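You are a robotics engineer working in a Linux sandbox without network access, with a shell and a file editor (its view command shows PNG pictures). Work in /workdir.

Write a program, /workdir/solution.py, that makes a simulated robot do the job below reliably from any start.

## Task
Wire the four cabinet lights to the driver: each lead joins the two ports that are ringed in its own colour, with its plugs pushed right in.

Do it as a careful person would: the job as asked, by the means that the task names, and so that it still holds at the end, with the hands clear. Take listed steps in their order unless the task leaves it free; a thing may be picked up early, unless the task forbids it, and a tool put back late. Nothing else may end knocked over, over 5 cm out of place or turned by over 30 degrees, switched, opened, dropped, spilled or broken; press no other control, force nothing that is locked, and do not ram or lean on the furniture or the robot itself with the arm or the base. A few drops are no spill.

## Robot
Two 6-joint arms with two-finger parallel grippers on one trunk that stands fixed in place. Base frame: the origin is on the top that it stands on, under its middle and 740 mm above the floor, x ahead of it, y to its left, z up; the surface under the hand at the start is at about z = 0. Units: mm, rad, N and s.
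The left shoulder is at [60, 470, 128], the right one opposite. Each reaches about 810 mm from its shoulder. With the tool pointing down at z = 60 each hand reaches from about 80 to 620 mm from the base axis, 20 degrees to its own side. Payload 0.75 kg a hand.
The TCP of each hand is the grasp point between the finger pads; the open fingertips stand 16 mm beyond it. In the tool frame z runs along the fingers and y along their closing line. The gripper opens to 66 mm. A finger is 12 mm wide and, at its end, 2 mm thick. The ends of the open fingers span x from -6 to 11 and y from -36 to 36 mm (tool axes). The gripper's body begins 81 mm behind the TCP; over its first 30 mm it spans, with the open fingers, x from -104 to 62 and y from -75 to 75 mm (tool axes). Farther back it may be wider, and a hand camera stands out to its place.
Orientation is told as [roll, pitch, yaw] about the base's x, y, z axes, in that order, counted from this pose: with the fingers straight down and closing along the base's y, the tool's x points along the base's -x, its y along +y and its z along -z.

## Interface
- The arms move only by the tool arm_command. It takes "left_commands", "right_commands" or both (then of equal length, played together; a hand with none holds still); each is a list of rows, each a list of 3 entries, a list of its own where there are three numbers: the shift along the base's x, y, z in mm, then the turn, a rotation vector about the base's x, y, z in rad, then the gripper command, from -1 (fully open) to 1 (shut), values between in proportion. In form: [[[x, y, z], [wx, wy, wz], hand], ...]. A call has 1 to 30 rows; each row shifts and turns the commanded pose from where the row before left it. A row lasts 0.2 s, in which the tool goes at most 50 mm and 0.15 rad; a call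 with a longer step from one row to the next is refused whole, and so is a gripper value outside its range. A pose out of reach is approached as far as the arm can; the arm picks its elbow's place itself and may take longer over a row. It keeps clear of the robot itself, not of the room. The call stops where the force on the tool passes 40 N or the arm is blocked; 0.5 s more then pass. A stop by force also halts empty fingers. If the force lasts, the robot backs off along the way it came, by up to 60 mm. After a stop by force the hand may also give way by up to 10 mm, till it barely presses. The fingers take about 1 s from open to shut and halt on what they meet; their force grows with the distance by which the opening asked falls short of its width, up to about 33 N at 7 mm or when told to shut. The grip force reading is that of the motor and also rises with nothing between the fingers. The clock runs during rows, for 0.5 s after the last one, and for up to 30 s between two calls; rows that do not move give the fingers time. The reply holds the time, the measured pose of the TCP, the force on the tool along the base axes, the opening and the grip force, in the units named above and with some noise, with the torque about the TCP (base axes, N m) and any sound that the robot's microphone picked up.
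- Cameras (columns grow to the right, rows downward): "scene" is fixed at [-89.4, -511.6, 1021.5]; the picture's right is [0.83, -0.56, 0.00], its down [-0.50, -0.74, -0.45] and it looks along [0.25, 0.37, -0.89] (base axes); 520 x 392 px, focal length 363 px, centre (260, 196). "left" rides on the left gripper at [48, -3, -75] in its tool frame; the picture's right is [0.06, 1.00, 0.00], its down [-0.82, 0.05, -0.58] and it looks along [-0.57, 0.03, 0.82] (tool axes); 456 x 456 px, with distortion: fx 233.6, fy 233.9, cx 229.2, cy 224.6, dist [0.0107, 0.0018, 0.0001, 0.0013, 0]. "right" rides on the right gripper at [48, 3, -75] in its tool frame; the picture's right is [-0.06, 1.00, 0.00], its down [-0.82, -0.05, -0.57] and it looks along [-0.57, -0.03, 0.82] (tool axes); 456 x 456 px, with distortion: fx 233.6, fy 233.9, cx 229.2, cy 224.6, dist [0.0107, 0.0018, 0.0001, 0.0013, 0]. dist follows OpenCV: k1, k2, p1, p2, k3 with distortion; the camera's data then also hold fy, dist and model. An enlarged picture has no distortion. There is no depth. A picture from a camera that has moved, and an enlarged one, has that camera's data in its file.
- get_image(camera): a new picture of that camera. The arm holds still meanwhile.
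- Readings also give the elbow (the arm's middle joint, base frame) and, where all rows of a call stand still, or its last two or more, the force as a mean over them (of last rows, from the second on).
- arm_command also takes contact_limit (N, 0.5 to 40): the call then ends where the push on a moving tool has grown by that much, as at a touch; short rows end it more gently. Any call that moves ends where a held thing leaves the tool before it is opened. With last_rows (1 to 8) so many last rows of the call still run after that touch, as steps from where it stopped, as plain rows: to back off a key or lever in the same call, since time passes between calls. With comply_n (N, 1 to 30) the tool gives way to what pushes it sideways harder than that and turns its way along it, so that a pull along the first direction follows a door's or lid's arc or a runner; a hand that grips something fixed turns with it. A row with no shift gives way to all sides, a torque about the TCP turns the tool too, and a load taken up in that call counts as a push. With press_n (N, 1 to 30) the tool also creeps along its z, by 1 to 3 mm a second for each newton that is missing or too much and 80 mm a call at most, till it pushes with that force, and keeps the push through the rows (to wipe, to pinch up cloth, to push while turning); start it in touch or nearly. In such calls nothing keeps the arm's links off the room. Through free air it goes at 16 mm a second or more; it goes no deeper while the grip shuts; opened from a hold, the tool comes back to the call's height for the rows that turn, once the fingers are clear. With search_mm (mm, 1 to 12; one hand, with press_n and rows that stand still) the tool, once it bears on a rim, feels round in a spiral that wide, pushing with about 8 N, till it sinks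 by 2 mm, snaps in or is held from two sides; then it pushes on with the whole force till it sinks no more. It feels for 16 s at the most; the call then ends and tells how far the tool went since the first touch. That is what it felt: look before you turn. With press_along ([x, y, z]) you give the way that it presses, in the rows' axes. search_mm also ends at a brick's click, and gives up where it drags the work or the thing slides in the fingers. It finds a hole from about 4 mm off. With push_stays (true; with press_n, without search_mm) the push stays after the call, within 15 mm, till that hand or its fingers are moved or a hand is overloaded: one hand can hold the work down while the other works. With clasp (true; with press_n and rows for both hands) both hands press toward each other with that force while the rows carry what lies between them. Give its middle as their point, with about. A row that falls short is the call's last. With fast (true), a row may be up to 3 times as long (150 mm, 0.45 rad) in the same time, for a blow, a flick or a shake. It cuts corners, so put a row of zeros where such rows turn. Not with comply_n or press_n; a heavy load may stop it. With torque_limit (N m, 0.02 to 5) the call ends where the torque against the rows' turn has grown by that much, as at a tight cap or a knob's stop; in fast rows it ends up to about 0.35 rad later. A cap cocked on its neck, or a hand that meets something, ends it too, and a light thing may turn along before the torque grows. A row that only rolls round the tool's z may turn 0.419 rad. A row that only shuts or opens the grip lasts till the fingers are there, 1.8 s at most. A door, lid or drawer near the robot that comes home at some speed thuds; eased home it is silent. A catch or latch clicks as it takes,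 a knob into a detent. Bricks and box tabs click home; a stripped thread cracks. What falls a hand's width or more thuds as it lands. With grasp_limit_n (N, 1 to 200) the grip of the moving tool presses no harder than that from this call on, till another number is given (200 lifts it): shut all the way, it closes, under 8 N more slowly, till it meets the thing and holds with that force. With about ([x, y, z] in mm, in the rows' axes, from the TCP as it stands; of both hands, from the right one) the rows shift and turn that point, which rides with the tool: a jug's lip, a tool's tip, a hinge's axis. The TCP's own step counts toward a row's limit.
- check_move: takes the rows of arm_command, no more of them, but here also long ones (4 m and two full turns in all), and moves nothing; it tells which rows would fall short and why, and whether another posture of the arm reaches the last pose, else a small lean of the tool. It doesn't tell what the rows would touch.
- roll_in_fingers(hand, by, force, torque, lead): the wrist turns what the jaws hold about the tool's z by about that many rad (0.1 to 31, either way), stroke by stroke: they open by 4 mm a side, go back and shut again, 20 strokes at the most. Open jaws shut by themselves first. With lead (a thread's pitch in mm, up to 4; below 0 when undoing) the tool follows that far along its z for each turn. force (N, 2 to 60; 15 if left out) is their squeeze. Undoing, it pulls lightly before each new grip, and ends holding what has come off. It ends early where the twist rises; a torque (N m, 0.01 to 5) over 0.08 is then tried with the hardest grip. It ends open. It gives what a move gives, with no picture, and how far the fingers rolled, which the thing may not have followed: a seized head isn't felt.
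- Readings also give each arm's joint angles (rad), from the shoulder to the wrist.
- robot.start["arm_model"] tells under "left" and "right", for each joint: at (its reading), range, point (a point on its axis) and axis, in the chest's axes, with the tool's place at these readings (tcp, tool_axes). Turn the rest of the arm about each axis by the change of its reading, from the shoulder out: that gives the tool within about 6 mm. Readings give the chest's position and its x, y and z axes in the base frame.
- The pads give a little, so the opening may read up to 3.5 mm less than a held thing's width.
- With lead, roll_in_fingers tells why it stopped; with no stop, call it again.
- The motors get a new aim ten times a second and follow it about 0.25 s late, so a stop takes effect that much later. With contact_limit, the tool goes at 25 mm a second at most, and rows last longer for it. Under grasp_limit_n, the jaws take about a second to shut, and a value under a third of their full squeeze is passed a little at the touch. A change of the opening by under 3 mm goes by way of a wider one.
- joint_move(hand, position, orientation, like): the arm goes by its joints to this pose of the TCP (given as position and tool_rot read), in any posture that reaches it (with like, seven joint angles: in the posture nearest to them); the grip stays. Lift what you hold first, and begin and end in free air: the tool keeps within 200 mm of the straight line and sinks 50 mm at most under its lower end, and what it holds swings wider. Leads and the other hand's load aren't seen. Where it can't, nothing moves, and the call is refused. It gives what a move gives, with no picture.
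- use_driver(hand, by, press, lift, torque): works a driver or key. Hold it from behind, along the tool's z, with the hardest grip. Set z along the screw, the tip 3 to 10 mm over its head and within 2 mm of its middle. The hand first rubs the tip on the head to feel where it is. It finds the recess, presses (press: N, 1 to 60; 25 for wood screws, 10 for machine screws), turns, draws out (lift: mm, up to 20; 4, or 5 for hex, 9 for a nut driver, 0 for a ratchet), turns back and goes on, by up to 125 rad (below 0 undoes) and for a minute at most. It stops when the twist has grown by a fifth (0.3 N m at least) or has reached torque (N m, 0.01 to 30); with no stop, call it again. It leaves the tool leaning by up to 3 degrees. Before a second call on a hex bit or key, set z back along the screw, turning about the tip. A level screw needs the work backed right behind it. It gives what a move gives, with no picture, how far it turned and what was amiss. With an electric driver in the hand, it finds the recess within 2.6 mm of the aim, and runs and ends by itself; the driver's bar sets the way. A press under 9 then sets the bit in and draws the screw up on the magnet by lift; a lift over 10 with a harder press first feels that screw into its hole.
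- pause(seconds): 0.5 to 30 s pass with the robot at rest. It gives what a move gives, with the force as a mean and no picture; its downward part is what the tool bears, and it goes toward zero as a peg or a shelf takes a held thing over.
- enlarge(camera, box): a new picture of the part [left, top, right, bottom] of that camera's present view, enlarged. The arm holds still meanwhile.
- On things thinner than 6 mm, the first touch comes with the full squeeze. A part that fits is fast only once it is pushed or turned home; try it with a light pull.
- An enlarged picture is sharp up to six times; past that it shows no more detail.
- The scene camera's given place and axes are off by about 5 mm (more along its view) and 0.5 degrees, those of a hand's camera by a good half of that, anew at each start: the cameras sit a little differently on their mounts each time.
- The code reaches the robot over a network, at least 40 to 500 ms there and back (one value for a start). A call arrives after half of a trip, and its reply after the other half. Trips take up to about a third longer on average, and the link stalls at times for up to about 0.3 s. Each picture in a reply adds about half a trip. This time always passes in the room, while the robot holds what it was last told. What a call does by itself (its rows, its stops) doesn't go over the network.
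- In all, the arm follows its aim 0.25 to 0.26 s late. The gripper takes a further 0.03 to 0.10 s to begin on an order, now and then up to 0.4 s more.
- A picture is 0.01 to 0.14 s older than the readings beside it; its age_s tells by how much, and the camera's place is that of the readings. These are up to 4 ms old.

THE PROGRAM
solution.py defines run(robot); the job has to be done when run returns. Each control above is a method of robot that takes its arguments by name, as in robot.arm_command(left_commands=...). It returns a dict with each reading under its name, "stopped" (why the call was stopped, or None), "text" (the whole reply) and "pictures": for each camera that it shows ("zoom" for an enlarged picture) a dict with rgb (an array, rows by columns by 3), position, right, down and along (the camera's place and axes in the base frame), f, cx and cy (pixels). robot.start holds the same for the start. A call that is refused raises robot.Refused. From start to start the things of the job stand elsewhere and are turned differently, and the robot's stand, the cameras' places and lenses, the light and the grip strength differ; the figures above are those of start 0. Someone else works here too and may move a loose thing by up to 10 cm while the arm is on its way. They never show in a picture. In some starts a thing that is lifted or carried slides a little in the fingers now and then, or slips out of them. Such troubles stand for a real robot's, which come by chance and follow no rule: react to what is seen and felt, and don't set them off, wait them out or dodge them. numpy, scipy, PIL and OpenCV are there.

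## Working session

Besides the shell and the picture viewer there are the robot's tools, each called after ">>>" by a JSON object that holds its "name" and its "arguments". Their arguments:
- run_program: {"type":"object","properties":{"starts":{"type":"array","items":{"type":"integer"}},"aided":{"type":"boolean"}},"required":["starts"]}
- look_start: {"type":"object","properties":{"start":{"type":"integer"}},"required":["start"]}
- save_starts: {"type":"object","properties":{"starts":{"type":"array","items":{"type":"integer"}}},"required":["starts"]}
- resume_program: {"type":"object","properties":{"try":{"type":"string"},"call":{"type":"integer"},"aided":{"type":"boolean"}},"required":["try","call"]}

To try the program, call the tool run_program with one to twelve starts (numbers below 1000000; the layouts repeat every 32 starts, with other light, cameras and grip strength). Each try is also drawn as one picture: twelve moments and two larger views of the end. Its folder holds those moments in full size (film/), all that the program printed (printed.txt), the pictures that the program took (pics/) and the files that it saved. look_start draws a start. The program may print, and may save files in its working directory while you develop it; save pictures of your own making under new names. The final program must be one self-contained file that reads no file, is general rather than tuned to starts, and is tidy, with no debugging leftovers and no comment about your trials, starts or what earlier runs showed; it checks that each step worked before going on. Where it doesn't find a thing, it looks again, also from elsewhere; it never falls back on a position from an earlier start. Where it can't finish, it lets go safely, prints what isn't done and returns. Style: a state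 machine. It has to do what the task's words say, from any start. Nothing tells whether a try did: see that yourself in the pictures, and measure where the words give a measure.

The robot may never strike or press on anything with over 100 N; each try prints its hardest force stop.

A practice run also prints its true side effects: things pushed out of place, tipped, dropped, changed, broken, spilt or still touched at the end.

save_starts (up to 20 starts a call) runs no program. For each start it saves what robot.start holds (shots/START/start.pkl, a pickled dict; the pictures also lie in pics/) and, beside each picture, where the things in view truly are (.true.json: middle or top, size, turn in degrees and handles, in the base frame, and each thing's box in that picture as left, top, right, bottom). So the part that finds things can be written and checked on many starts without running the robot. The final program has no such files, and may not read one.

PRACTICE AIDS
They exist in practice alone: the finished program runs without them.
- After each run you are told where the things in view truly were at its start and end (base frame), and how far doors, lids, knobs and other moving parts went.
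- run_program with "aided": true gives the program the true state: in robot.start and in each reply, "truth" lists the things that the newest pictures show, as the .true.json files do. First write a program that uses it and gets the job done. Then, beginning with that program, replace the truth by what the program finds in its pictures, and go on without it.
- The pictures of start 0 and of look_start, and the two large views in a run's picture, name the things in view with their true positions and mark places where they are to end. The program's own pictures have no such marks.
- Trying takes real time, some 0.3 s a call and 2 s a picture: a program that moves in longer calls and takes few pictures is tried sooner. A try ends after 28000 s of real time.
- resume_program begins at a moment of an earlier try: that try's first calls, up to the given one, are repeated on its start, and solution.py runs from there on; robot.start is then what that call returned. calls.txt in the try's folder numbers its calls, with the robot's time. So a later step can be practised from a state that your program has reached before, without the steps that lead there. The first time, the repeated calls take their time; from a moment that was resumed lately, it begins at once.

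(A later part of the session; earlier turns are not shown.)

```bash
cd /workdir; cat src/p0_head.py src/p1_vision.py
```

```text
import itertools
import re

import cv2
import numpy as np
from scipy.optimize import least_squares
from scipy.spatial.transform import Rotation

UP = np.array([0.0, 0.0, 1.0])
rad = np.radians


class Trouble(Exception):
    """A step didn't work."""


# ---------------------------------------------------------------- geometry

def unit(v):
    v = np.asarray(v, float)
    return v / np.maximum(np.linalg.norm(v, axis=-1, keepdims=True), 1e-9)


def norm(v):
    return float(np.linalg.norm(v))


def turn(rotvec):
    return Rotation.from_rotvec(rotvec).as_matrix()


def rotvec_of(matrix):
    return Rotation.from_matrix(matrix).as_rotvec()


def rot_y(a):
    c, s = np.cos(a), np.sin(a)
    return np.array([[c, 0, s], [0, 1, 0], [-s, 0, c]])


def rot_z(a):
    c, s = np.cos(a), np.sin(a)
    return np.array([[c, -s, 0], [s, c, 0], [0, 0, 1]])


def heading(a):
    return np.array([np.cos(a), np.sin(a), 0.0])


def bearing(v):
    return float(np.arctan2(v[1], v[0]))


def wrap(a):
    return (a + np.pi) % (2 * np.pi) - np.pi


def angle_between(a, b):
    return float(np.arccos(np.clip(unit(a) @ unit(b), -1, 1)))


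def shortest_turn(a, b):
    """The least rotation that takes direction a to direction b."""
    return turn(unit(np.cross(a, b)) * angle_between(a, b))


FINGERS_DOWN = np.diag([-1.0, 1.0, -1.0])


def leaning(azimuth, lean):
    """Tool axes with the camera's side towards `azimuth`; a lean above 0 lowers that side."""
    return rot_z(azimuth + np.pi) @ rot_y(-lean) @ FINGERS_DOWN


# ---------------------------------------------------------------- pictures

HUES = {"red": (2, 9, 16), "yellow": (50, 14, 22), "green": (128, 22, 40), "blue": (219, 16, 30)}


class View:
    """A picture with its camera, placed in the base frame as the arm reads it."""

    def __init__(self, picture):
        self.rgb = cv2.GaussianBlur(np.asarray(picture["rgb"], np.float32), (0, 0), 0.7)
        self.pos = np.array(picture["position"], float)
        axes = np.stack([picture["right"], picture["down"], picture["along"]], 1)
        self.axes = Rotation.from_matrix(axes).as_matrix()
        self.focal = np.array([picture["f"], picture.get("fy", picture["f"])], float)
        self.centre = np.array([picture["cx"], picture["cy"]], float) - 0.5
        self.dist = np.array(picture.get("dist", np.zeros(5)), float)
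        self.size = np.array(self.rgb.shape[1::-1])
        self._tints = {}

    def depth(self, points):
        return (np.asarray(points) - self.pos) @ self.axes[:, 2]

    def project(self, points):
        local = (np.asarray(points, float) - self.pos) @ self.axes
        xy = np.clip(local[..., :2] / np.maximum(local[..., 2:], 1.0), -2, 2)
        if self.dist.any():
            k1, k2, p1, p2, k3 = self.dist
            x, y = xy[..., 0], xy[..., 1]
            r2 = np.minimum(x * x + y * y, 2.5)
            gain = 1 + r2 * (k1 + r2 * (k2 + r2 * k3))
            xy = np.stack([x * gain + 2 * p1 * x * y + p2 * (r2 + 2 * x * x),
                           y * gain + p1 * (r2 + 2 * y * y) + 2 * p2 * x * y], -1)
        return xy * self.focal + self.centre

    def rays(self, pixels):
        xy = (np.asarray(pixels, float).reshape(-1, 1, 2) - self.centre) / self.focal
        xy = cv2.undistortPoints(xy, np.eye(3), self.dist)[:, 0]
        return np.c_[xy, np.ones(len(xy))] @ self.axes.T

    def on_level(self, pixels, z):
        rays = self.rays(pixels)
        return self.pos + rays * ((z - self.pos[2]) / np.minimum(rays[:, 2:], -1e-3))

    def shows(self, pixels, margin=2):
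        return ((pixels >= margin) & (pixels <= self.size - 1 - margin)).all(-1)

    def pixels_per_mm(self, point):
        return self.focal[0] / max(float(self.depth(point)), 20.0)

    def tint(self, colour):
        """How strongly each pixel has this colour: its saturation, where the hue is right."""
        if colour not in self._tints:
            hue, full, none = HUES[colour]
            hsv = cv2.cvtColor(self.rgb / 255, cv2.COLOR_RGB2HSV)
            off = np.abs((hsv[..., 0] - hue + 180) % 360 - 180)
            gate = np.clip((none - off) / (none - full), 0, 1)
            lit = np.clip((hsv[..., 2] - 0.07) / 0.1, 0, 1)
            self._tints[colour] = (hsv[..., 1] * gate * lit).astype(np.float32)
        return self._tints[colour]

    def whiteness(self):
        """1 where a pixel is light and without colour, 0 where it is dark or coloured."""
        if "white" not in self._tints:
            high, low = self.rgb.max(2), self.rgb.min(2)
            grey = np.clip((0.3 - (high - low) / (high + 1)) / 0.15, 0, 1)
            self._tints["white"] = (grey * np.clip((high - 80) / 60, 0, 1)).astype(np.float32)
        return self._tints["white"]


def sample(image, pixels):
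    """Bilinear samples of a picture at an array of pixel positions."""
    shape = pixels.shape[:-1]
    flat = pixels.reshape(-1, 2).astype(np.float32)
    rows = -(-len(flat) // 1024)
    grid = np.zeros((rows * 1024, 2), np.float32)
    grid[:len(flat)] = flat
    out = cv2.remap(image, grid.reshape(rows, 1024, 2), None, cv2.INTER_LINEAR,
                    borderMode=cv2.BORDER_REPLICATE)
    return out.reshape((-1,) + image.shape[2:])[:len(flat)].reshape(shape + image.shape[2:])


def find_edges(view, colour, pixels, normals, reach, least=0.09):
    """Along each outward normal, where the colour ends. Gives the places, whether each is
    a clear edge, and the colour just outside it."""
    step, half = 0.5, 6
    n = int(np.ceil(reach / step))
    along = np.arange(-n - half, n + half + 1) * step
    track = pixels[:, None] + normals[:, None] * along[None, :, None]
    tint = sample(view.tint(colour), track)
    total = np.concatenate([np.zeros((len(pixels), 1)), np.cumsum(tint, 1)], 1)
    mid = np.arange(half, half + 2 * n + 1)
    inside = (total[:, mid] - total[:, mid - half]) / half
    outside = (total[:, mid + half + 1] - total[:, mid + 1]) / half
    fall = inside - outside
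    best = np.argmax(fall * (1 - 0.35 * (along[mid] / max(reach, 1)) ** 2), 1)
    index = np.arange(len(pixels))
    coarse = along[mid][best]
    good = (fall[index, best] > least) & (inside[index, best] > 0.25)

    # The edge itself lies where a pixel is an even mixture of the two sides.
    fine = np.arange(-8, 9) * step
    rgb = sample(view.rgb, pixels[:, None] + normals[:, None] * (coarse[:, None] + fine)[..., None])
    inner, outer = rgb[:, :3].mean(1), rgb[:, -3:].mean(1)
    across = inner - outer
    share = np.einsum("ijk,ik->ij", rgb - outer[:, None], across) / ((across ** 2).sum(1)[:, None] + 1)
    shift = np.clip(share[:, 2:-2], 0, 1).sum(1) * step - 6.5 * step
    found = pixels + normals * (coarse + np.clip(shift, -2, 2))[:, None]
    return found, good & view.shows(found, 4), outer


def image_normals(view, points, outward, tangents):
    """Unit normals in the picture of a curve in space, on the side of `outward`."""
    base = view.project(points)
    along = unit(view.project(points + 0.1 * tangents) - base)
    normals = np.stack([along[:, 1], -along[:, 0]], 1)
    side = np.sign(((view.project(points + 0.1 * outward) - base) * normals).sum(1))
    return base, normals * side[:, None]


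# ---------------------------------------------------------------- plugs

PIN_LENGTH, PIN_RADIUS = 9.5, 2.75
BODY_LENGTH, BODY_RADIUS = 24.0, 6.5
SLEEVE_LENGTH, SLEEVE_RADII = 10.0, (4.4, 2.7)


class Plug:
    """A plug's pose: the middle of the face that the pin stands on, and the way the pin points."""

    def __init__(self, face, axis, quality=0.0):
        self.face, self.axis, self.quality = np.array(face, float), unit(axis), quality

    def at(self, s):
        return self.face + self.axis * s

    @property
    def tip(self):
        return self.at(PIN_LENGTH)

    @property
    def middle(self):
        return self.at(-BODY_LENGTH / 2)

    @property
    def tail(self):
        return self.at(-BODY_LENGTH - SLEEVE_LENGTH)

    @property
    def dip(self):
        """The angle by which the pin points below the level."""
        return float(np.arcsin(-self.axis[2]))

    @property
    def slant(self):
        """Of a plug in the tool frame: its angle to the tool's x."""
        return float(np.arctan2(self.axis[2], self.axis[0]))

    @property
    def bottom(self):
        rim = BODY_RADIUS * np.cos(self.dip)
        return min(self.tip[2] - 0.3 * rim, self.face[2] - rim, self.at(-BODY_LENGTH)[2] - rim)

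    def moved(self, axes, shift):
        return Plug(axes @ self.face + shift, axes @ self.axis, self.quality)


def plug_outline(plug, eye):
    """Points of the coloured part's outline seen from `eye`, with their outward
    directions, tangents and the name of the stretch that each belongs to."""
    a = plug.axis
    offset = eye - plug.face
    ahead = offset @ a
    near = offset - ahead * a
    distance = max(norm(near), 2 * BODY_RADIUS)
    near = unit(near)
    side = np.cross(a, near)
    parts = []

    def flank(name, s, r):
        for sign in (1, -1):
            k = (r / distance)[:, None]
            out = k * near + sign * np.sqrt(1 - k * k) * side
            parts.append((plug.face + s[:, None] * a + r[:, None] * out, out, np.tile(a, (len(s), 1)), name))

    def rim(name, s, t, sign, way):
        t = t[:, None] / BODY_RADIUS
        c = np.sqrt(1 - t * t)
        points = plug.at(s) + BODY_RADIUS * (sign * c * near + t * side)
        parts.append((points, np.tile(way * a, (len(t), 1)), c * side - sign * t * near, name))

    flank("flank", np.linspace(-1, -23, 23), np.full(23, BODY_RADIUS))
    s = np.linspace(0.3, 0.9, 6)
    flank("sleeve", -BODY_LENGTH - s * SLEEVE_LENGTH, SLEEVE_RADII[0] + s * np.diff(SLEEVE_RADII))
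    t = np.array([3.4, 3.9, 4.4, 4.9, 5.3, 5.7])
    rim("front", 0.0, np.r_[t, -t], 1 if ahead < 0 else -1, 1)
    rim("neck", 0.0, np.linspace(-2.6, 2.6, 7), 1, 1)
    t = np.array([5.2, 5.5, 5.8])
    rim("rear", -BODY_LENGTH, np.r_[t, -t], 1 if ahead > -BODY_LENGTH else -1, -1)
    names = np.concatenate([[p[3]] * len(p[0]) for p in parts])
    return [np.concatenate([p[k] for p in parts]) for k in range(3)] + [names]


def fit_plug(view, colour, guess, prior, reaches=(3.0, 2.0, 1.0, 0.6), usable=None):
    """Fit a plug's outline to the picture. `prior(plug)` gives further residuals."""
    plug = guess
    for reach in reaches:
        scale = view.pixels_per_mm(plug.middle)
        points, outward, tangents, names = plug_outline(plug, view.pos)
        pixels, normals = image_normals(view, points, outward, tangents)
        found, good, _ = find_edges(view, colour, pixels, normals, max(reach * scale, 1.5))
        wanted = view.shows(pixels, 4)
        if (view.pos - plug.face) @ plug.axis > 0:
            wanted &= names != "neck"
        if usable:
            wanted &= usable(points, names)
        good &= wanted
        if good.sum() < 10:
            return Plug(plug.face, plug.axis, 0.0)
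        across = np.linalg.svd(plug.axis[None])[2][1:]
        tolerance = max(0.5, 0.25 * reach * scale) if reach > 0.7 else 0.5

        def varied(x, base=plug, across=across):
            axis = unit(base.axis + 0.05 * x[3:] @ across)
            return Plug(base.middle + x[:3] + axis * BODY_LENGTH / 2, axis)

        def misses(x):
            model = view.project(plug_outline(varied(x), view.pos)[0])
            return ((model - found) * normals).sum(1)

        def cost(x):
            miss = misses(x)[good] / tolerance
            return np.r_[np.sign(miss) * np.sqrt(np.log1p(miss ** 2)), prior(varied(x))]

        x = least_squares(cost, np.zeros(5), method="lm", max_nfev=90).x
        close = good & (np.abs(misses(x)) < max(1.0, 0.25 * scale))
        plug = varied(x)
        parts = [wanted & np.isin(names, part) for part in (["flank"], ["sleeve"], ["front", "neck"], ["rear"])]
        plug.quality = np.mean([close[part].mean() for part in parts if part.any()])
    return plug


def patch(s_range, t_values, count):
    s, t = np.meshgrid(np.linspace(*s_range, count), t_values)
    return np.stack([s.ravel(), t.ravel()], 1)


PLUG_PATCHES = {
    "front": patch((-11, -2), (-4.5, -2, 2, 4.5), 3),
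    "back": patch((-22, -13), (-4.5, -2, 2, 4.5), 3),
    "sleeve": patch((-32, -26), (-1, 1), 3),
    "pin": patch((3, 7), (-1, 1), 3),
    "left": patch((-22, -2), (9, 10.5), 5),
    "right": patch((-22, -2), (-9, -10.5), 5),
    "waist": patch((-34, -28), (-6.5, 6.5), 3),
}


def plug_candidates(view, colour, level, most=6):
    """Places in the picture that look like a plug lying with its axis at height `level`."""
    tint = view.tint(colour)
    rows, columns = np.nonzero(cv2.erode(tint, np.ones((3, 3), np.uint8)) > 0.3)
    if not len(rows):
        return []
    spots = view.on_level(np.c_[columns, rows], level)
    spots = spots[np.linalg.norm(spots - view.pos, axis=1) < 650]
    spots = np.unique(np.round(spots / [2, 2, 1]), axis=0) * [2, 2, 1]
    if not len(spots):
        return []
    circle = np.array([4.2 * heading(a) for a in np.arange(8) * np.pi / 4])
    thick = np.sort(sample(tint, view.project(spots[:, None] + circle)), 1)[:, 1]
    spots = spots[np.argsort(-thick)[:min(int((thick > 0.27).sum()), 2500)]]
    if not len(spots):
        return []

    yaws = np.arange(36) * np.pi / 18
    scores = np.zeros((len(spots), len(yaws)))
    for k, yaw in enumerate(yaws):
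        frame = np.stack([heading(yaw), heading(yaw + np.pi / 2)])
        mean = {name: sample(tint, view.project(spots[:, None] + (points + [12, 0]) @ frame)).mean(1)
                for name, points in PLUG_PATCHES.items()}
        body = np.minimum(np.minimum(mean["front"], mean["back"]), mean["sleeve"] * 1.3)
        around = 0.4 * mean["pin"] + 0.2 * (mean["left"] + mean["right"] + mean["waist"])
        scores[:, k] = body - around
    best = scores.max(1)
    found = []
    while len(found) < most and best.max() > 0.12:
        i = int(np.argmax(best))
        axis = heading(yaws[np.argmax(scores[i])])
        found.append(Plug(spots[i] + 12 * axis, axis, best[i]))
        best[np.linalg.norm(spots - spots[i], axis=1) < 11] = 0
    return found


def refit_plug(view, colour, guess, level_doubt=12.0, reaches=(3.0, 2.0, 1.0, 0.6)):
    """Fit a loose plug. It may lie flat or rest on its pin with the cable holding its tail up."""
    def prior(plug):
        dip = -plug.axis[2]
        return [(plug.middle[2] - guess.middle[2]) / level_doubt, dip / (0.3 if dip > 0 else 0.06)]

    plug = fit_plug(view, colour, guess, prior, reaches)
    if sample(view.tint(colour), view.project([plug.at(s) for s in (5, 6.5, 8)])).mean() > 0.4:
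        plug.quality *= 0.8
    return plug


def loose_plugs(view, colour, levels, may_be):
    """The loose plugs of a colour in a close picture, the best fit first."""
    guesses = [guess for level in levels for guess in plug_candidates(view, colour, level, 4) if may_be(guess)]
    kept = []
    for plug in sorted((refit_plug(view, colour, guess) for guess in guesses), key=lambda p: -p.quality):
        apart = [angle_between(plug.middle - view.pos, k.middle - view.pos) * view.depth(k.middle) for k in kept]
        if plug.quality > 0.6 and min(apart, default=99) > 9:
            kept.append(plug)
    return kept
```

```bash
cd /workdir; cat src/p1b_panel.py src/p2_arm.py
```

```text
# ---------------------------------------------------------------- ports and panel

RING_OUTER, RING_INNER = 13.0, 6.1
# The ports on the panel (along it, across it, height): the driver's row, then the lights' row.
PORTS = np.array([[u, -50.0, 42.0] for u in (-75, -25, 25, 75)]
                 + [[u, 23.0, 33.5] for u in (-150, -50, 50, 150)])


def circle(radius, count, phase=0.0):
    a = (np.arange(count) + phase) * 2 * np.pi / count
    return radius * np.stack([np.cos(a), np.sin(a), np.zeros(count)], 1)


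def ring_scores(view, colour, centres, axes=np.eye(3), size=1.0):
    """How well a ring of this colour on a white ground fits at each of the centres."""
    def read(image, radius, count):
        return sample(image, view.project(centres[:, None] + circle(radius * size, count) @ axes.T))

    tint = view.tint(colour)
    band = np.minimum(np.minimum(read(tint, 8.0, 16), read(tint, 10.7, 16)), 0.45).mean(1)
    outside = read(view.whiteness(), 14.3, 16).mean(1)
    inside = np.minimum(read(tint, 4.0, 6), 0.45).mean(1)
    return band / 0.45 * (0.3 + 0.7 * outside) * (1 - 0.5 * inside / 0.45)


def fit_rings(view, origin, axes, rings, prior, reaches):
    """Fit the pose of a set of rings, each given as (colour, centre in the set's own frame).
    Gives the pose and, for each ring, the share of its edge that was found in place."""
    spokes = circle(1.0, 36)
    tangents = np.cross(UP, spokes)
    shares = np.zeros(len(rings))
    for reach in reaches:
        model, found, normals, good, owner, scales = [], [], [], [], [], []
        for k, (colour, centre) in enumerate(rings):
            scale = view.pixels_per_mm(origin + axes @ centre)
            for radius, way, every in ((RING_OUTER, 1, 1), (RING_INNER, -1, 2)):
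                local = centre + radius * spokes[::every]
                pixels, normal = image_normals(view, origin + local @ axes.T,
                                               way * spokes[::every] @ axes.T, tangents[::every] @ axes.T)
                edge, clear, beyond = find_edges(view, colour, pixels, normal, max(reach * scale, 1.5))
                white = (np.ptp(beyond, axis=1) < 0.3 * beyond.max(1)) & (beyond.max(1) > 90)
                for store, value in ((model, local), (found, edge), (normals, normal), (good, clear & white)):
                    store.append(value)
                owner.append(np.full(len(local), k))
                scales.append(np.full(len(local), scale))
        model, found, normals, good, owner, scales = map(np.concatenate, (model, found, normals, good, owner, scales))
        if good.sum() < 12:
            return origin, axes, np.zeros(len(rings))
        pivot = model[good].mean(0)
        tolerance = np.maximum(0.5, 0.25 * reach * scales) if reach > 0.7 else 0.5

        def varied(x, origin=origin, axes=axes, pivot=pivot):
            turned = turn(0.02 * x[3:]) @ axes
            return origin + axes @ pivot + x[:3] - turned @ pivot, turned

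        def misses(x):
            o, a = varied(x)
            return ((view.project(o + model @ a.T) - found) * normals).sum(1)

        def cost(x):
            miss = (misses(x) / tolerance)[good]
            return np.r_[np.sign(miss) * np.sqrt(np.log1p(miss ** 2)), prior(*varied(x)), 0.01 * x]

        x = least_squares(cost, np.zeros(6), method="lm", max_nfev=120).x
        close = good & (np.abs(misses(x)) < np.maximum(1.0, 0.2 * scales))
        shares = np.array([close[owner == k].mean() for k in range(len(rings))])
        origin, axes = varied(x)
    return origin, axes, shares


class Port:
    def __init__(self, centre, normal, quality):
        self.centre, self.normal, self.quality = centre, normal, quality


def find_port(view, colour, near, normal, radius):
    """The ring of this colour within `radius` mm of `near`, or None."""
    axes = shortest_turn(UP, normal)
    sight = unit(near - view.pos)
    frame = np.linalg.svd(sight[None])[2]
    across = np.arange(-radius, radius + 0.1, 1.2)
    deep = np.arange(-radius, radius + 0.1, 6.0) if radius > 6 else np.array([-3.0, 0.0, 3.0])
    centres = near + np.stack(np.meshgrid(deep, across, across), -1).reshape(-1, 3) @ frame
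    scores = ring_scores(view, colour, centres, axes)
    if scores.max() < 0.25:
        return None

    def prior(_, fitted):
        return np.r_[np.cross(fitted[:, 2], normal) / 0.05, fitted[:, 0] @ axes[:, 1] / 0.001]

    centre, fitted, shares = fit_rings(view, centres[np.argmax(scores)], axes, [(colour, np.zeros(3))],
                                       prior, (2.0, 1.2, 0.7, 0.4))
    return Port(centre, fitted[:, 2], shares[0]) if shares[0] > 0.3 else None


class Panel:
    """The panel's pose and the colour of each of its ports."""

    def __init__(self, origin, axes, colours):
        self.origin, self.axes, self.colours = origin, axes, colours

    def place(self, local):
        return self.origin + np.asarray(local) @ self.axes.T

    def local(self, points):
        return (np.asarray(points) - self.origin) @ self.axes

    def port(self, index):
        return self.place(PORTS[index])


def rings_in(view):
    """The rings that a picture from above shows, as (colour, place, score)."""
    rings = []
    for colour in HUES:
        rows, columns = np.nonzero(view.tint(colour) > 0.3)
        if not len(rows):
            continue
        spots = view.on_level(np.c_[columns, rows], 38.0)
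        spots = spots[np.linalg.norm(spots - view.pos, axis=1) < 600]
        spots = np.unique(np.round(spots / [4, 4, 1]), axis=0) * [4, 4, 1]
        spots = (spots[:, None] + circle(9.0, 8)).reshape(-1, 3)
        spots = np.unique(np.round(spots / [1.5, 1.5, 1]), axis=0) * [1.5, 1.5, 1]
        if not len(spots):
            continue
        scores = np.max([ring_scores(view, colour, spots, size=s) for s in (0.92, 1.0, 1.08)], 0)
        for _ in range(3):
            i = int(np.argmax(scores))
            if scores[i] < 0.3:
                break
            rings.append((colour, spots[i], scores[i]))
            scores[np.linalg.norm(spots - spots[i], axis=1) < 25] = 0
    return rings


def find_panel(view, colours):
    """The panel in a picture from above, or None. `colours` holds the ports' colours as far
    as they are known; the panel that comes back knows those of the rings seen too."""
    rings = rings_in(view)
    best, best_score = None, 0.0
    places = np.array([r[1] for r in rings])
    flat = np.array([r[1][0] + 1j * r[1][1] for r in rings])
    slots = PORTS[:, 0] + 1j * PORTS[:, 1]
    for (a, b), (i, j) in itertools.product(itertools.combinations(range(len(rings)), 2),
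                                            itertools.permutations(range(len(PORTS)), 2)):
        gain = (flat[b] - flat[a]) / (slots[j] - slots[i])
        if not 0.85 < abs(gain) < 1.18:
            continue
        away = np.abs((flat[a] + (slots - slots[i]) * gain)[:, None] - flat)
        pairs = [(s, r) for s, r in enumerate(away.argmin(1))
                 if away[s, r] < 14 and colours[s] in (None, rings[r][0])]
        score = sum(1 - away[s, r] / 40 for s, r in pairs)
        if score > best_score and len(pairs) >= 4 and pairs[0][0] < 4 <= pairs[-1][0]:
            best, best_score = (pairs, np.angle(gain)), score
    if best is None:
        return None
    pairs, yaw = best
    seen, matched = np.array(pairs).T
    axes = rot_z(yaw)
    origin = places[matched].mean(0) - axes @ PORTS[seen].mean(0)
    pixels = view.project(places[matched])

    def prior(o, a):
        return np.r_[np.cross(a[:, 2], UP) / 0.05, o[2] / 15.0]

    def cost(x):
        o, a = origin + x[:3], turn(x[3:]) @ axes
        return np.r_[(view.project(o + PORTS[seen] @ a.T) - pixels).ravel() / 1.5, prior(o, a)]

    x = least_squares(cost, np.zeros(6), loss="soft_l1").x
    origin, axes, shares = fit_rings(view, origin + x[:3], turn(x[3:]) @ axes,
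                                     [(rings[r][0], PORTS[s]) for s, r in pairs], prior, (2.5, 1.5, 0.7))
    if (shares > 0.3).sum() < 4:
        return None
    colours = list(colours)
    for (s, r), share in zip(pairs, shares):
        if share > 0.3:
            colours[s] = rings[r][0]
    return Panel(origin, axes, colours)


def may_be_empty(view, colour, centre):
    """Whether a wide picture shows a port's ring with little of its colour in the middle."""
    middle = sample(view.tint(colour), view.project(centre + np.vstack([circle(1.5, 4), circle(4.0, 12)])))
    return ring_scores(view, colour, centre[None])[0] > 0.45 and (middle > 0.25).mean() < 0.4


def socket_shows(view, port):
    """Whether a close picture shows the bare metal rim of a port's socket."""
    rim = port.centre + circle(5.0, 24) @ shortest_turn(UP, port.normal).T
    return (sample(view.whiteness(), view.project(rim)) > 0.4).mean() > 0.5


def height_in_port(view, colour, port):
    """How high over the ring the face of the plug in it stands; None if no plug stands there."""
    def prior(plug):
        return np.r_[np.cross(plug.face - port.centre, port.normal) / 1.0, np.cross(plug.axis, port.normal) / 0.03]

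    def usable(_, names):
        return np.isin(names, ["sleeve", "rear"])

    fits = [fit_plug(view, colour, Plug(port.centre + port.normal * height, -port.normal), prior,
                     (3.0, 1.5, 0.8), usable) for height in (0, 4, 8)]
    best = max(fits, key=lambda plug: plug.quality)
    return (best.face - port.centre) @ port.normal if best.quality > 0.5 else None


# ---------------------------------------------------------------- arms

UPPER_ARM, FOREARM, HAND = np.array([59.55, 0.0, 300.0]), 300.0, 199.7
MOVING_JOINTS = [0, 1, 3, 4, 5, 6]
JOINT_PLAY = np.array([5.0, 8.0, 6.0, 1.5, 1.5, 2.0]) * 1e-3   # how far friction lets a joint trail
STIFFNESS = 3.5     # N for each mm that the command lies beyond what the hand rests on
FULL_GAP = 66.0
FINGER_CORNER = np.array([8.5, 0.0, 15.0])     # the fingertips' corner on the camera's side
FINGER_HEEL = np.array([-4.0, 0.0, 15.5])      # and the one on the other side


def line(start, end, step):
    """Tool poses on the straight way from one pose to another, the first left out."""
    shift, spin = end[0] - start[0], rotvec_of(end[1] @ start[1].T)
    n = int(max(1, np.ceil(norm(shift) / step), np.ceil(norm(spin) / 0.12)))
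    return [(start[0] + shift * k / n, turn(spin * k / n) @ start[1]) for k in range(1, n + 1)]


class Arm:
    """One arm: its readings, its kinematics, its camera and its moves."""

    def __init__(self, robot, side, sounds):
        self.robot, self.side, self.sounds = robot, side, sounds
        self.way = 1 if side == "left" else -1
        model = robot.start["arm_model"][side]
        self.limits = np.array(model["range"])[MOVING_JOINTS]
        self.limits[[2, 4], 0] = 0.4, 0.15     # the elbow and the wrist always stay bent
        self.shoulder = np.array(model["point"][1]) + robot.start["chest position"]
        self.grip = -1.0
        self.trail = np.zeros(6)
        self.read(robot.start)
        self.lens = View(robot.start["pictures"][side])
        self.mount = (self.axes.T @ (self.lens.pos - self.pos), self.axes.T @ self.lens.axes)
        self.mount_errors = []

    def read(self, reply):
        side = self.side
        self.pos = np.array(reply[side + "_position"], float)
        self.axes = Rotation.from_euler("xyz", reply[side + "_tool_rot"]).as_matrix() @ FINGERS_DOWN
        self.joints = np.array(reply[side + "_joint angles"])[MOVING_JOINTS]
        self.gap = float(reply[side + "_finger_gap"])
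        self.upward_force = float(reply[side + "_force"][2])

    def listen(self, reply):
        self.sounds += re.findall(r"snap|pop", " ".join(re.findall(r"heard:.*", reply.get("text", ""))))
        return reply

    @property
    def pose(self):
        return self.pos, self.axes

    @property
    def holds_plug(self):
        return self.grip > 0.9 and 8.0 < self.gap < 13.8

    def in_tool(self, plug):
        return plug.moved(self.axes.T, -self.axes.T @ self.pos)

    def in_base(self, plug):
        return plug.moved(self.axes, self.pos)

    # kinematics

    def forearm(self, q):
        """The elbow's place and the forearm's axes."""
        axes = rot_z(-self.way * q[0]) @ rot_y(q[1])
        return self.shoulder + axes @ UPPER_ARM, axes @ rot_y(q[2])

    def forward(self, q):
        elbow, axes = self.forearm(q)
        wrist = elbow + axes[:, 2] * FOREARM
        axes = axes @ rot_z(-self.way * q[3]) @ rot_y(q[4]) @ rot_z(-self.way * q[5])
        return wrist + axes[:, 2] * HAND, axes

    def inverse(self, pose):
        """The joint angles for a tool pose, with the wrist bent downward."""
        pos, axes = pose
        wrist = pos - axes[:, 2] * HAND - self.shoulder
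        upper, kink = norm(UPPER_ARM), np.arctan2(UPPER_ARM[0], UPPER_ARM[2])
        cosine = np.clip((wrist @ wrist - upper ** 2 - FOREARM ** 2) / (2 * upper * FOREARM), -1, 1)
        bend, waist = np.arccos(cosine), bearing(wrist)
        lift = (np.arctan2(norm(wrist[:2]), wrist[2])
                - np.arctan2(FOREARM * np.sin(bend), upper + FOREARM * cosine) - kink)
        m = (rot_z(waist) @ rot_y(lift + bend + kink)).T @ axes
        return np.array([-self.way * waist, lift, bend + kink, -self.way * np.arctan2(m[1, 2], m[0, 2]),
                         np.arccos(np.clip(m[2, 2], -1, 1)), -self.way * np.arctan2(m[2, 1], -m[2, 0])])

    def ease(self, pose):
        """How far a pose keeps the joints from their limits, in rad."""
        q = self.inverse(pose)
        return min((q - self.limits[:, 0]).min(), (self.limits[:, 1] - q).min())

    def eased(self, pose):
        """The pose itself, or the nearest one that keeps the joints within their limits."""
        return self.forward(np.clip(self.inverse(pose), self.limits[:, 0] + 0.03, self.limits[:, 1] - 0.06))

    def straight(self, start, end, step):
        """Tool poses along a straight line, as far as the joints allow it."""
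        stations = [start] + [self.eased(pose) for pose in line(start, end, step)]
        return [pose for a, b in zip(stations, stations[1:]) for pose in self.sweep(a, b)]

    def sweep(self, start, end):
        """Tool poses along a straight line in joint space."""
        q0, q1, n = self.inverse(start), self.inverse(end), 1
        while True:
            path = [self.forward(q0 + (q1 - q0) * k / n) for k in range(n + 1)]
            excess = max(max(norm(b[0] - a[0]) / 30, norm(rotvec_of(b[1] @ a[1].T)) / 0.135)
                         for a, b in zip(path, path[1:]))
            if excess <= 1:
                return path[1:]
            n = max(n + 1, int(n * excess))

    # moves

    def rows(self, start, path):
        return [[(b[0] - a[0]).tolist(), rotvec_of(b[1] @ a[1].T).tolist(), self.grip]
                for a, b in zip([start] + path, path)]

    def command(self, rows, **options):
        reply = self.listen(self.robot.arm_command(**{self.side + "_commands": rows}, **options))
        self.read(reply)
        return reply

    def can_follow(self, path, then=()):
        rows = self.rows(self.pose, path[::-(len(path) // 26 + 1)][::-1] + list(then))
        return "fall short" not in self.listen(self.robot.check_move(**{self.side + "_commands": rows}))["text"]

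    def follow(self, path):
        """Move the tool from where it stands through the poses of `path`."""
        poses = [self.pose] + path
        for change in np.diff([self.inverse(pose) for pose in poses], axis=0):
            self.trail = np.clip(self.trail + change / JOINT_PLAY, -1, 1)
        for first in range(0, len(path), 30):
            reply = self.command(self.rows(poses[first], path[first:first + 30]))
            if reply["stopped"] or "out of reach" in reply["text"]:
                self.trail = np.zeros(6)
                raise Trouble("a move of the %s arm ended early" % self.side)

    def nudge(self, pose, step=12.0):
        """A short straight move that allows for the play of each joint that has to turn back."""
        now, goal = self.inverse(self.pose), self.inverse(pose)
        ways = np.where(np.abs(goal - now) > 0.0012, np.sign(goal - now), self.trail)
        self.follow(self.straight(self.pose, self.forward(goal + JOINT_PLAY * (ways - self.trail)), step))

    def shift(self, by, step=12.0):
        self.nudge((self.pos + by, self.axes), step)

    def set_gap(self, gap, rest=5):
        self.grip = float(np.clip(1 - 2 * gap / FULL_GAP, -1, 1))
        self.command(self.rows(self.pose, [self.pose] * rest))

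    def press(self, direction, force, **options):
        self.command(self.rows(self.pose, [self.pose] * 6), press_n=force,
                     press_along=direction.tolist(), **options)
        self.trail = np.zeros(6)

    # pictures

    def mount_error(self):
        return np.median(self.mount_errors, axis=0) if self.mount_errors else np.zeros(3)

    def take(self, picture):
        view = View(picture)
        self.axes = view.axes @ self.mount[1].T
        self.pos = view.pos - self.axes @ self.mount[0]
        view.pos = view.pos + self.axes @ self.mount_error()
        return view

    def pixels_from(self, pose, points):
        """Where the hand's camera would show these points with the tool at `pose`."""
        local = ((np.asarray(points) - pose[0]) @ pose[1] - self.mount[0]) @ self.mount[1]
        return self.lens.project(self.lens.pos + local @ self.lens.axes.T)

    def would_see(self, pose, points):
        """Which points are in the picture from `pose` and not behind the fingers."""
        pixels = self.pixels_from(pose, points)
        column, row = (pixels - self.lens.centre).T
        free = (row < -62) | (np.abs(column) < 80 + 0.4 * row) if self.grip < 0 else row < -80
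        return self.lens.shows(pixels, 14) & free

    def look(self):
        return self.take(self.listen(self.robot.get_image(camera=self.side))["pictures"][self.side])

    def zoom(self, point, half_width):
        """An enlarged picture round a point, `half_width` mm to each side of it."""
        depth = (self.axes.T @ (point - self.pos) - self.mount[0]) @ self.mount[1][:, 2]
        half = float(np.clip(half_width * self.lens.focal[0] / max(depth, 20.0), 38, 226))
        centre = np.clip(self.pixels_from(self.pose, point), half, self.lens.size - half)
        box = np.r_[centre - half, centre + half].round().astype(int).tolist()
        return self.take(self.listen(self.robot.enlarge(camera=self.side, box=box))["pictures"]["zoom"])

    def learn_mount(self, view):
        """Note how far off its given place the camera sits, if the open fingertips stand out."""
        corners = []
        for sign in (-1, 1):
            expected = view.project(self.pos + self.axes @ (FINGER_CORNER + [0, sign * self.gap / 2, 0]))
            half = int(13 * view.pixels_per_mm(self.pos))
            left, top = (expected - half).astype(int)
            light = view.rgb[top:top + 2 * half, left:left + 2 * half].max(2)
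            light = cv2.resize(light, None, fx=4, fy=4, interpolation=cv2.INTER_CUBIC)
            ground, finger = np.percentile(light, [50, 10])
            if ground < finger + 30:
                return
            dark = (light < 0.6 * ground + 0.4 * finger).astype(np.uint8)
            _, labels, stats, _ = cv2.connectedComponentsWithStats(dark)
            rows, columns = np.nonzero(labels == 1 + np.argmax(stats[1:, cv2.CC_STAT_AREA]))
            i = np.argmax(-rows - 0.7 * sign * columns)
            corners.append((np.array([columns[i], rows[i]]) + 0.5) / 4 - 0.5 + [left, top])
        rays = view.rays(corners) @ self.axes
        between, span = np.stack([rays[1], -rays[0]], 1), [0, self.gap + 0.3, 0]
        depths = np.linalg.lstsq(between, span, rcond=None)[0]
        seen = self.axes.T @ (view.pos - self.pos) + (rays[1] * depths[0] + rays[0] * depths[1]) / 2
        error = self.mount_error() + FINGER_CORNER - seen
        if norm(between @ depths - span) < 1.5 and norm(error) < 12:
            self.mount_errors.append(error)

    def held_plug(self, view, colour, guess, doubt=0.12):
        """The plug between the fingers, in the tool frame, starting from `guess` in that frame,
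        whose angle is right to `doubt` rad."""
        def usable(points, names):
            local = (points - self.pos) @ self.axes
            beyond_tips = (local - FINGER_CORNER) @ guess.axis > 0.6
            behind = (local - FINGER_HEEL) @ [0.96, 0, -0.29] < -1.0
            return (names != "flank") | beyond_tips | behind

        def prior(plug):
            local = self.in_tool(plug)
            return [local.middle[1] / 0.7, local.axis[1] / 0.015, np.cross(local.axis, guess.axis)[1] / doubt]

        best = Plug(guess.face, guess.axis)
        for slide, reach in ((0, 2.0), (4, 3.0), (-4, 3.0), (8, 3.0), (-8, 3.0)):
            start = self.in_base(Plug(guess.at(slide), guess.axis))
            plug = self.in_tool(fit_plug(view, colour, start, prior, (reach, 1.5, 0.8, 0.4), usable))
            if plug.quality > best.quality + 0.2 * (slide != 0):
                best = plug
            if best.quality > 0.8:
                break
        return best
```

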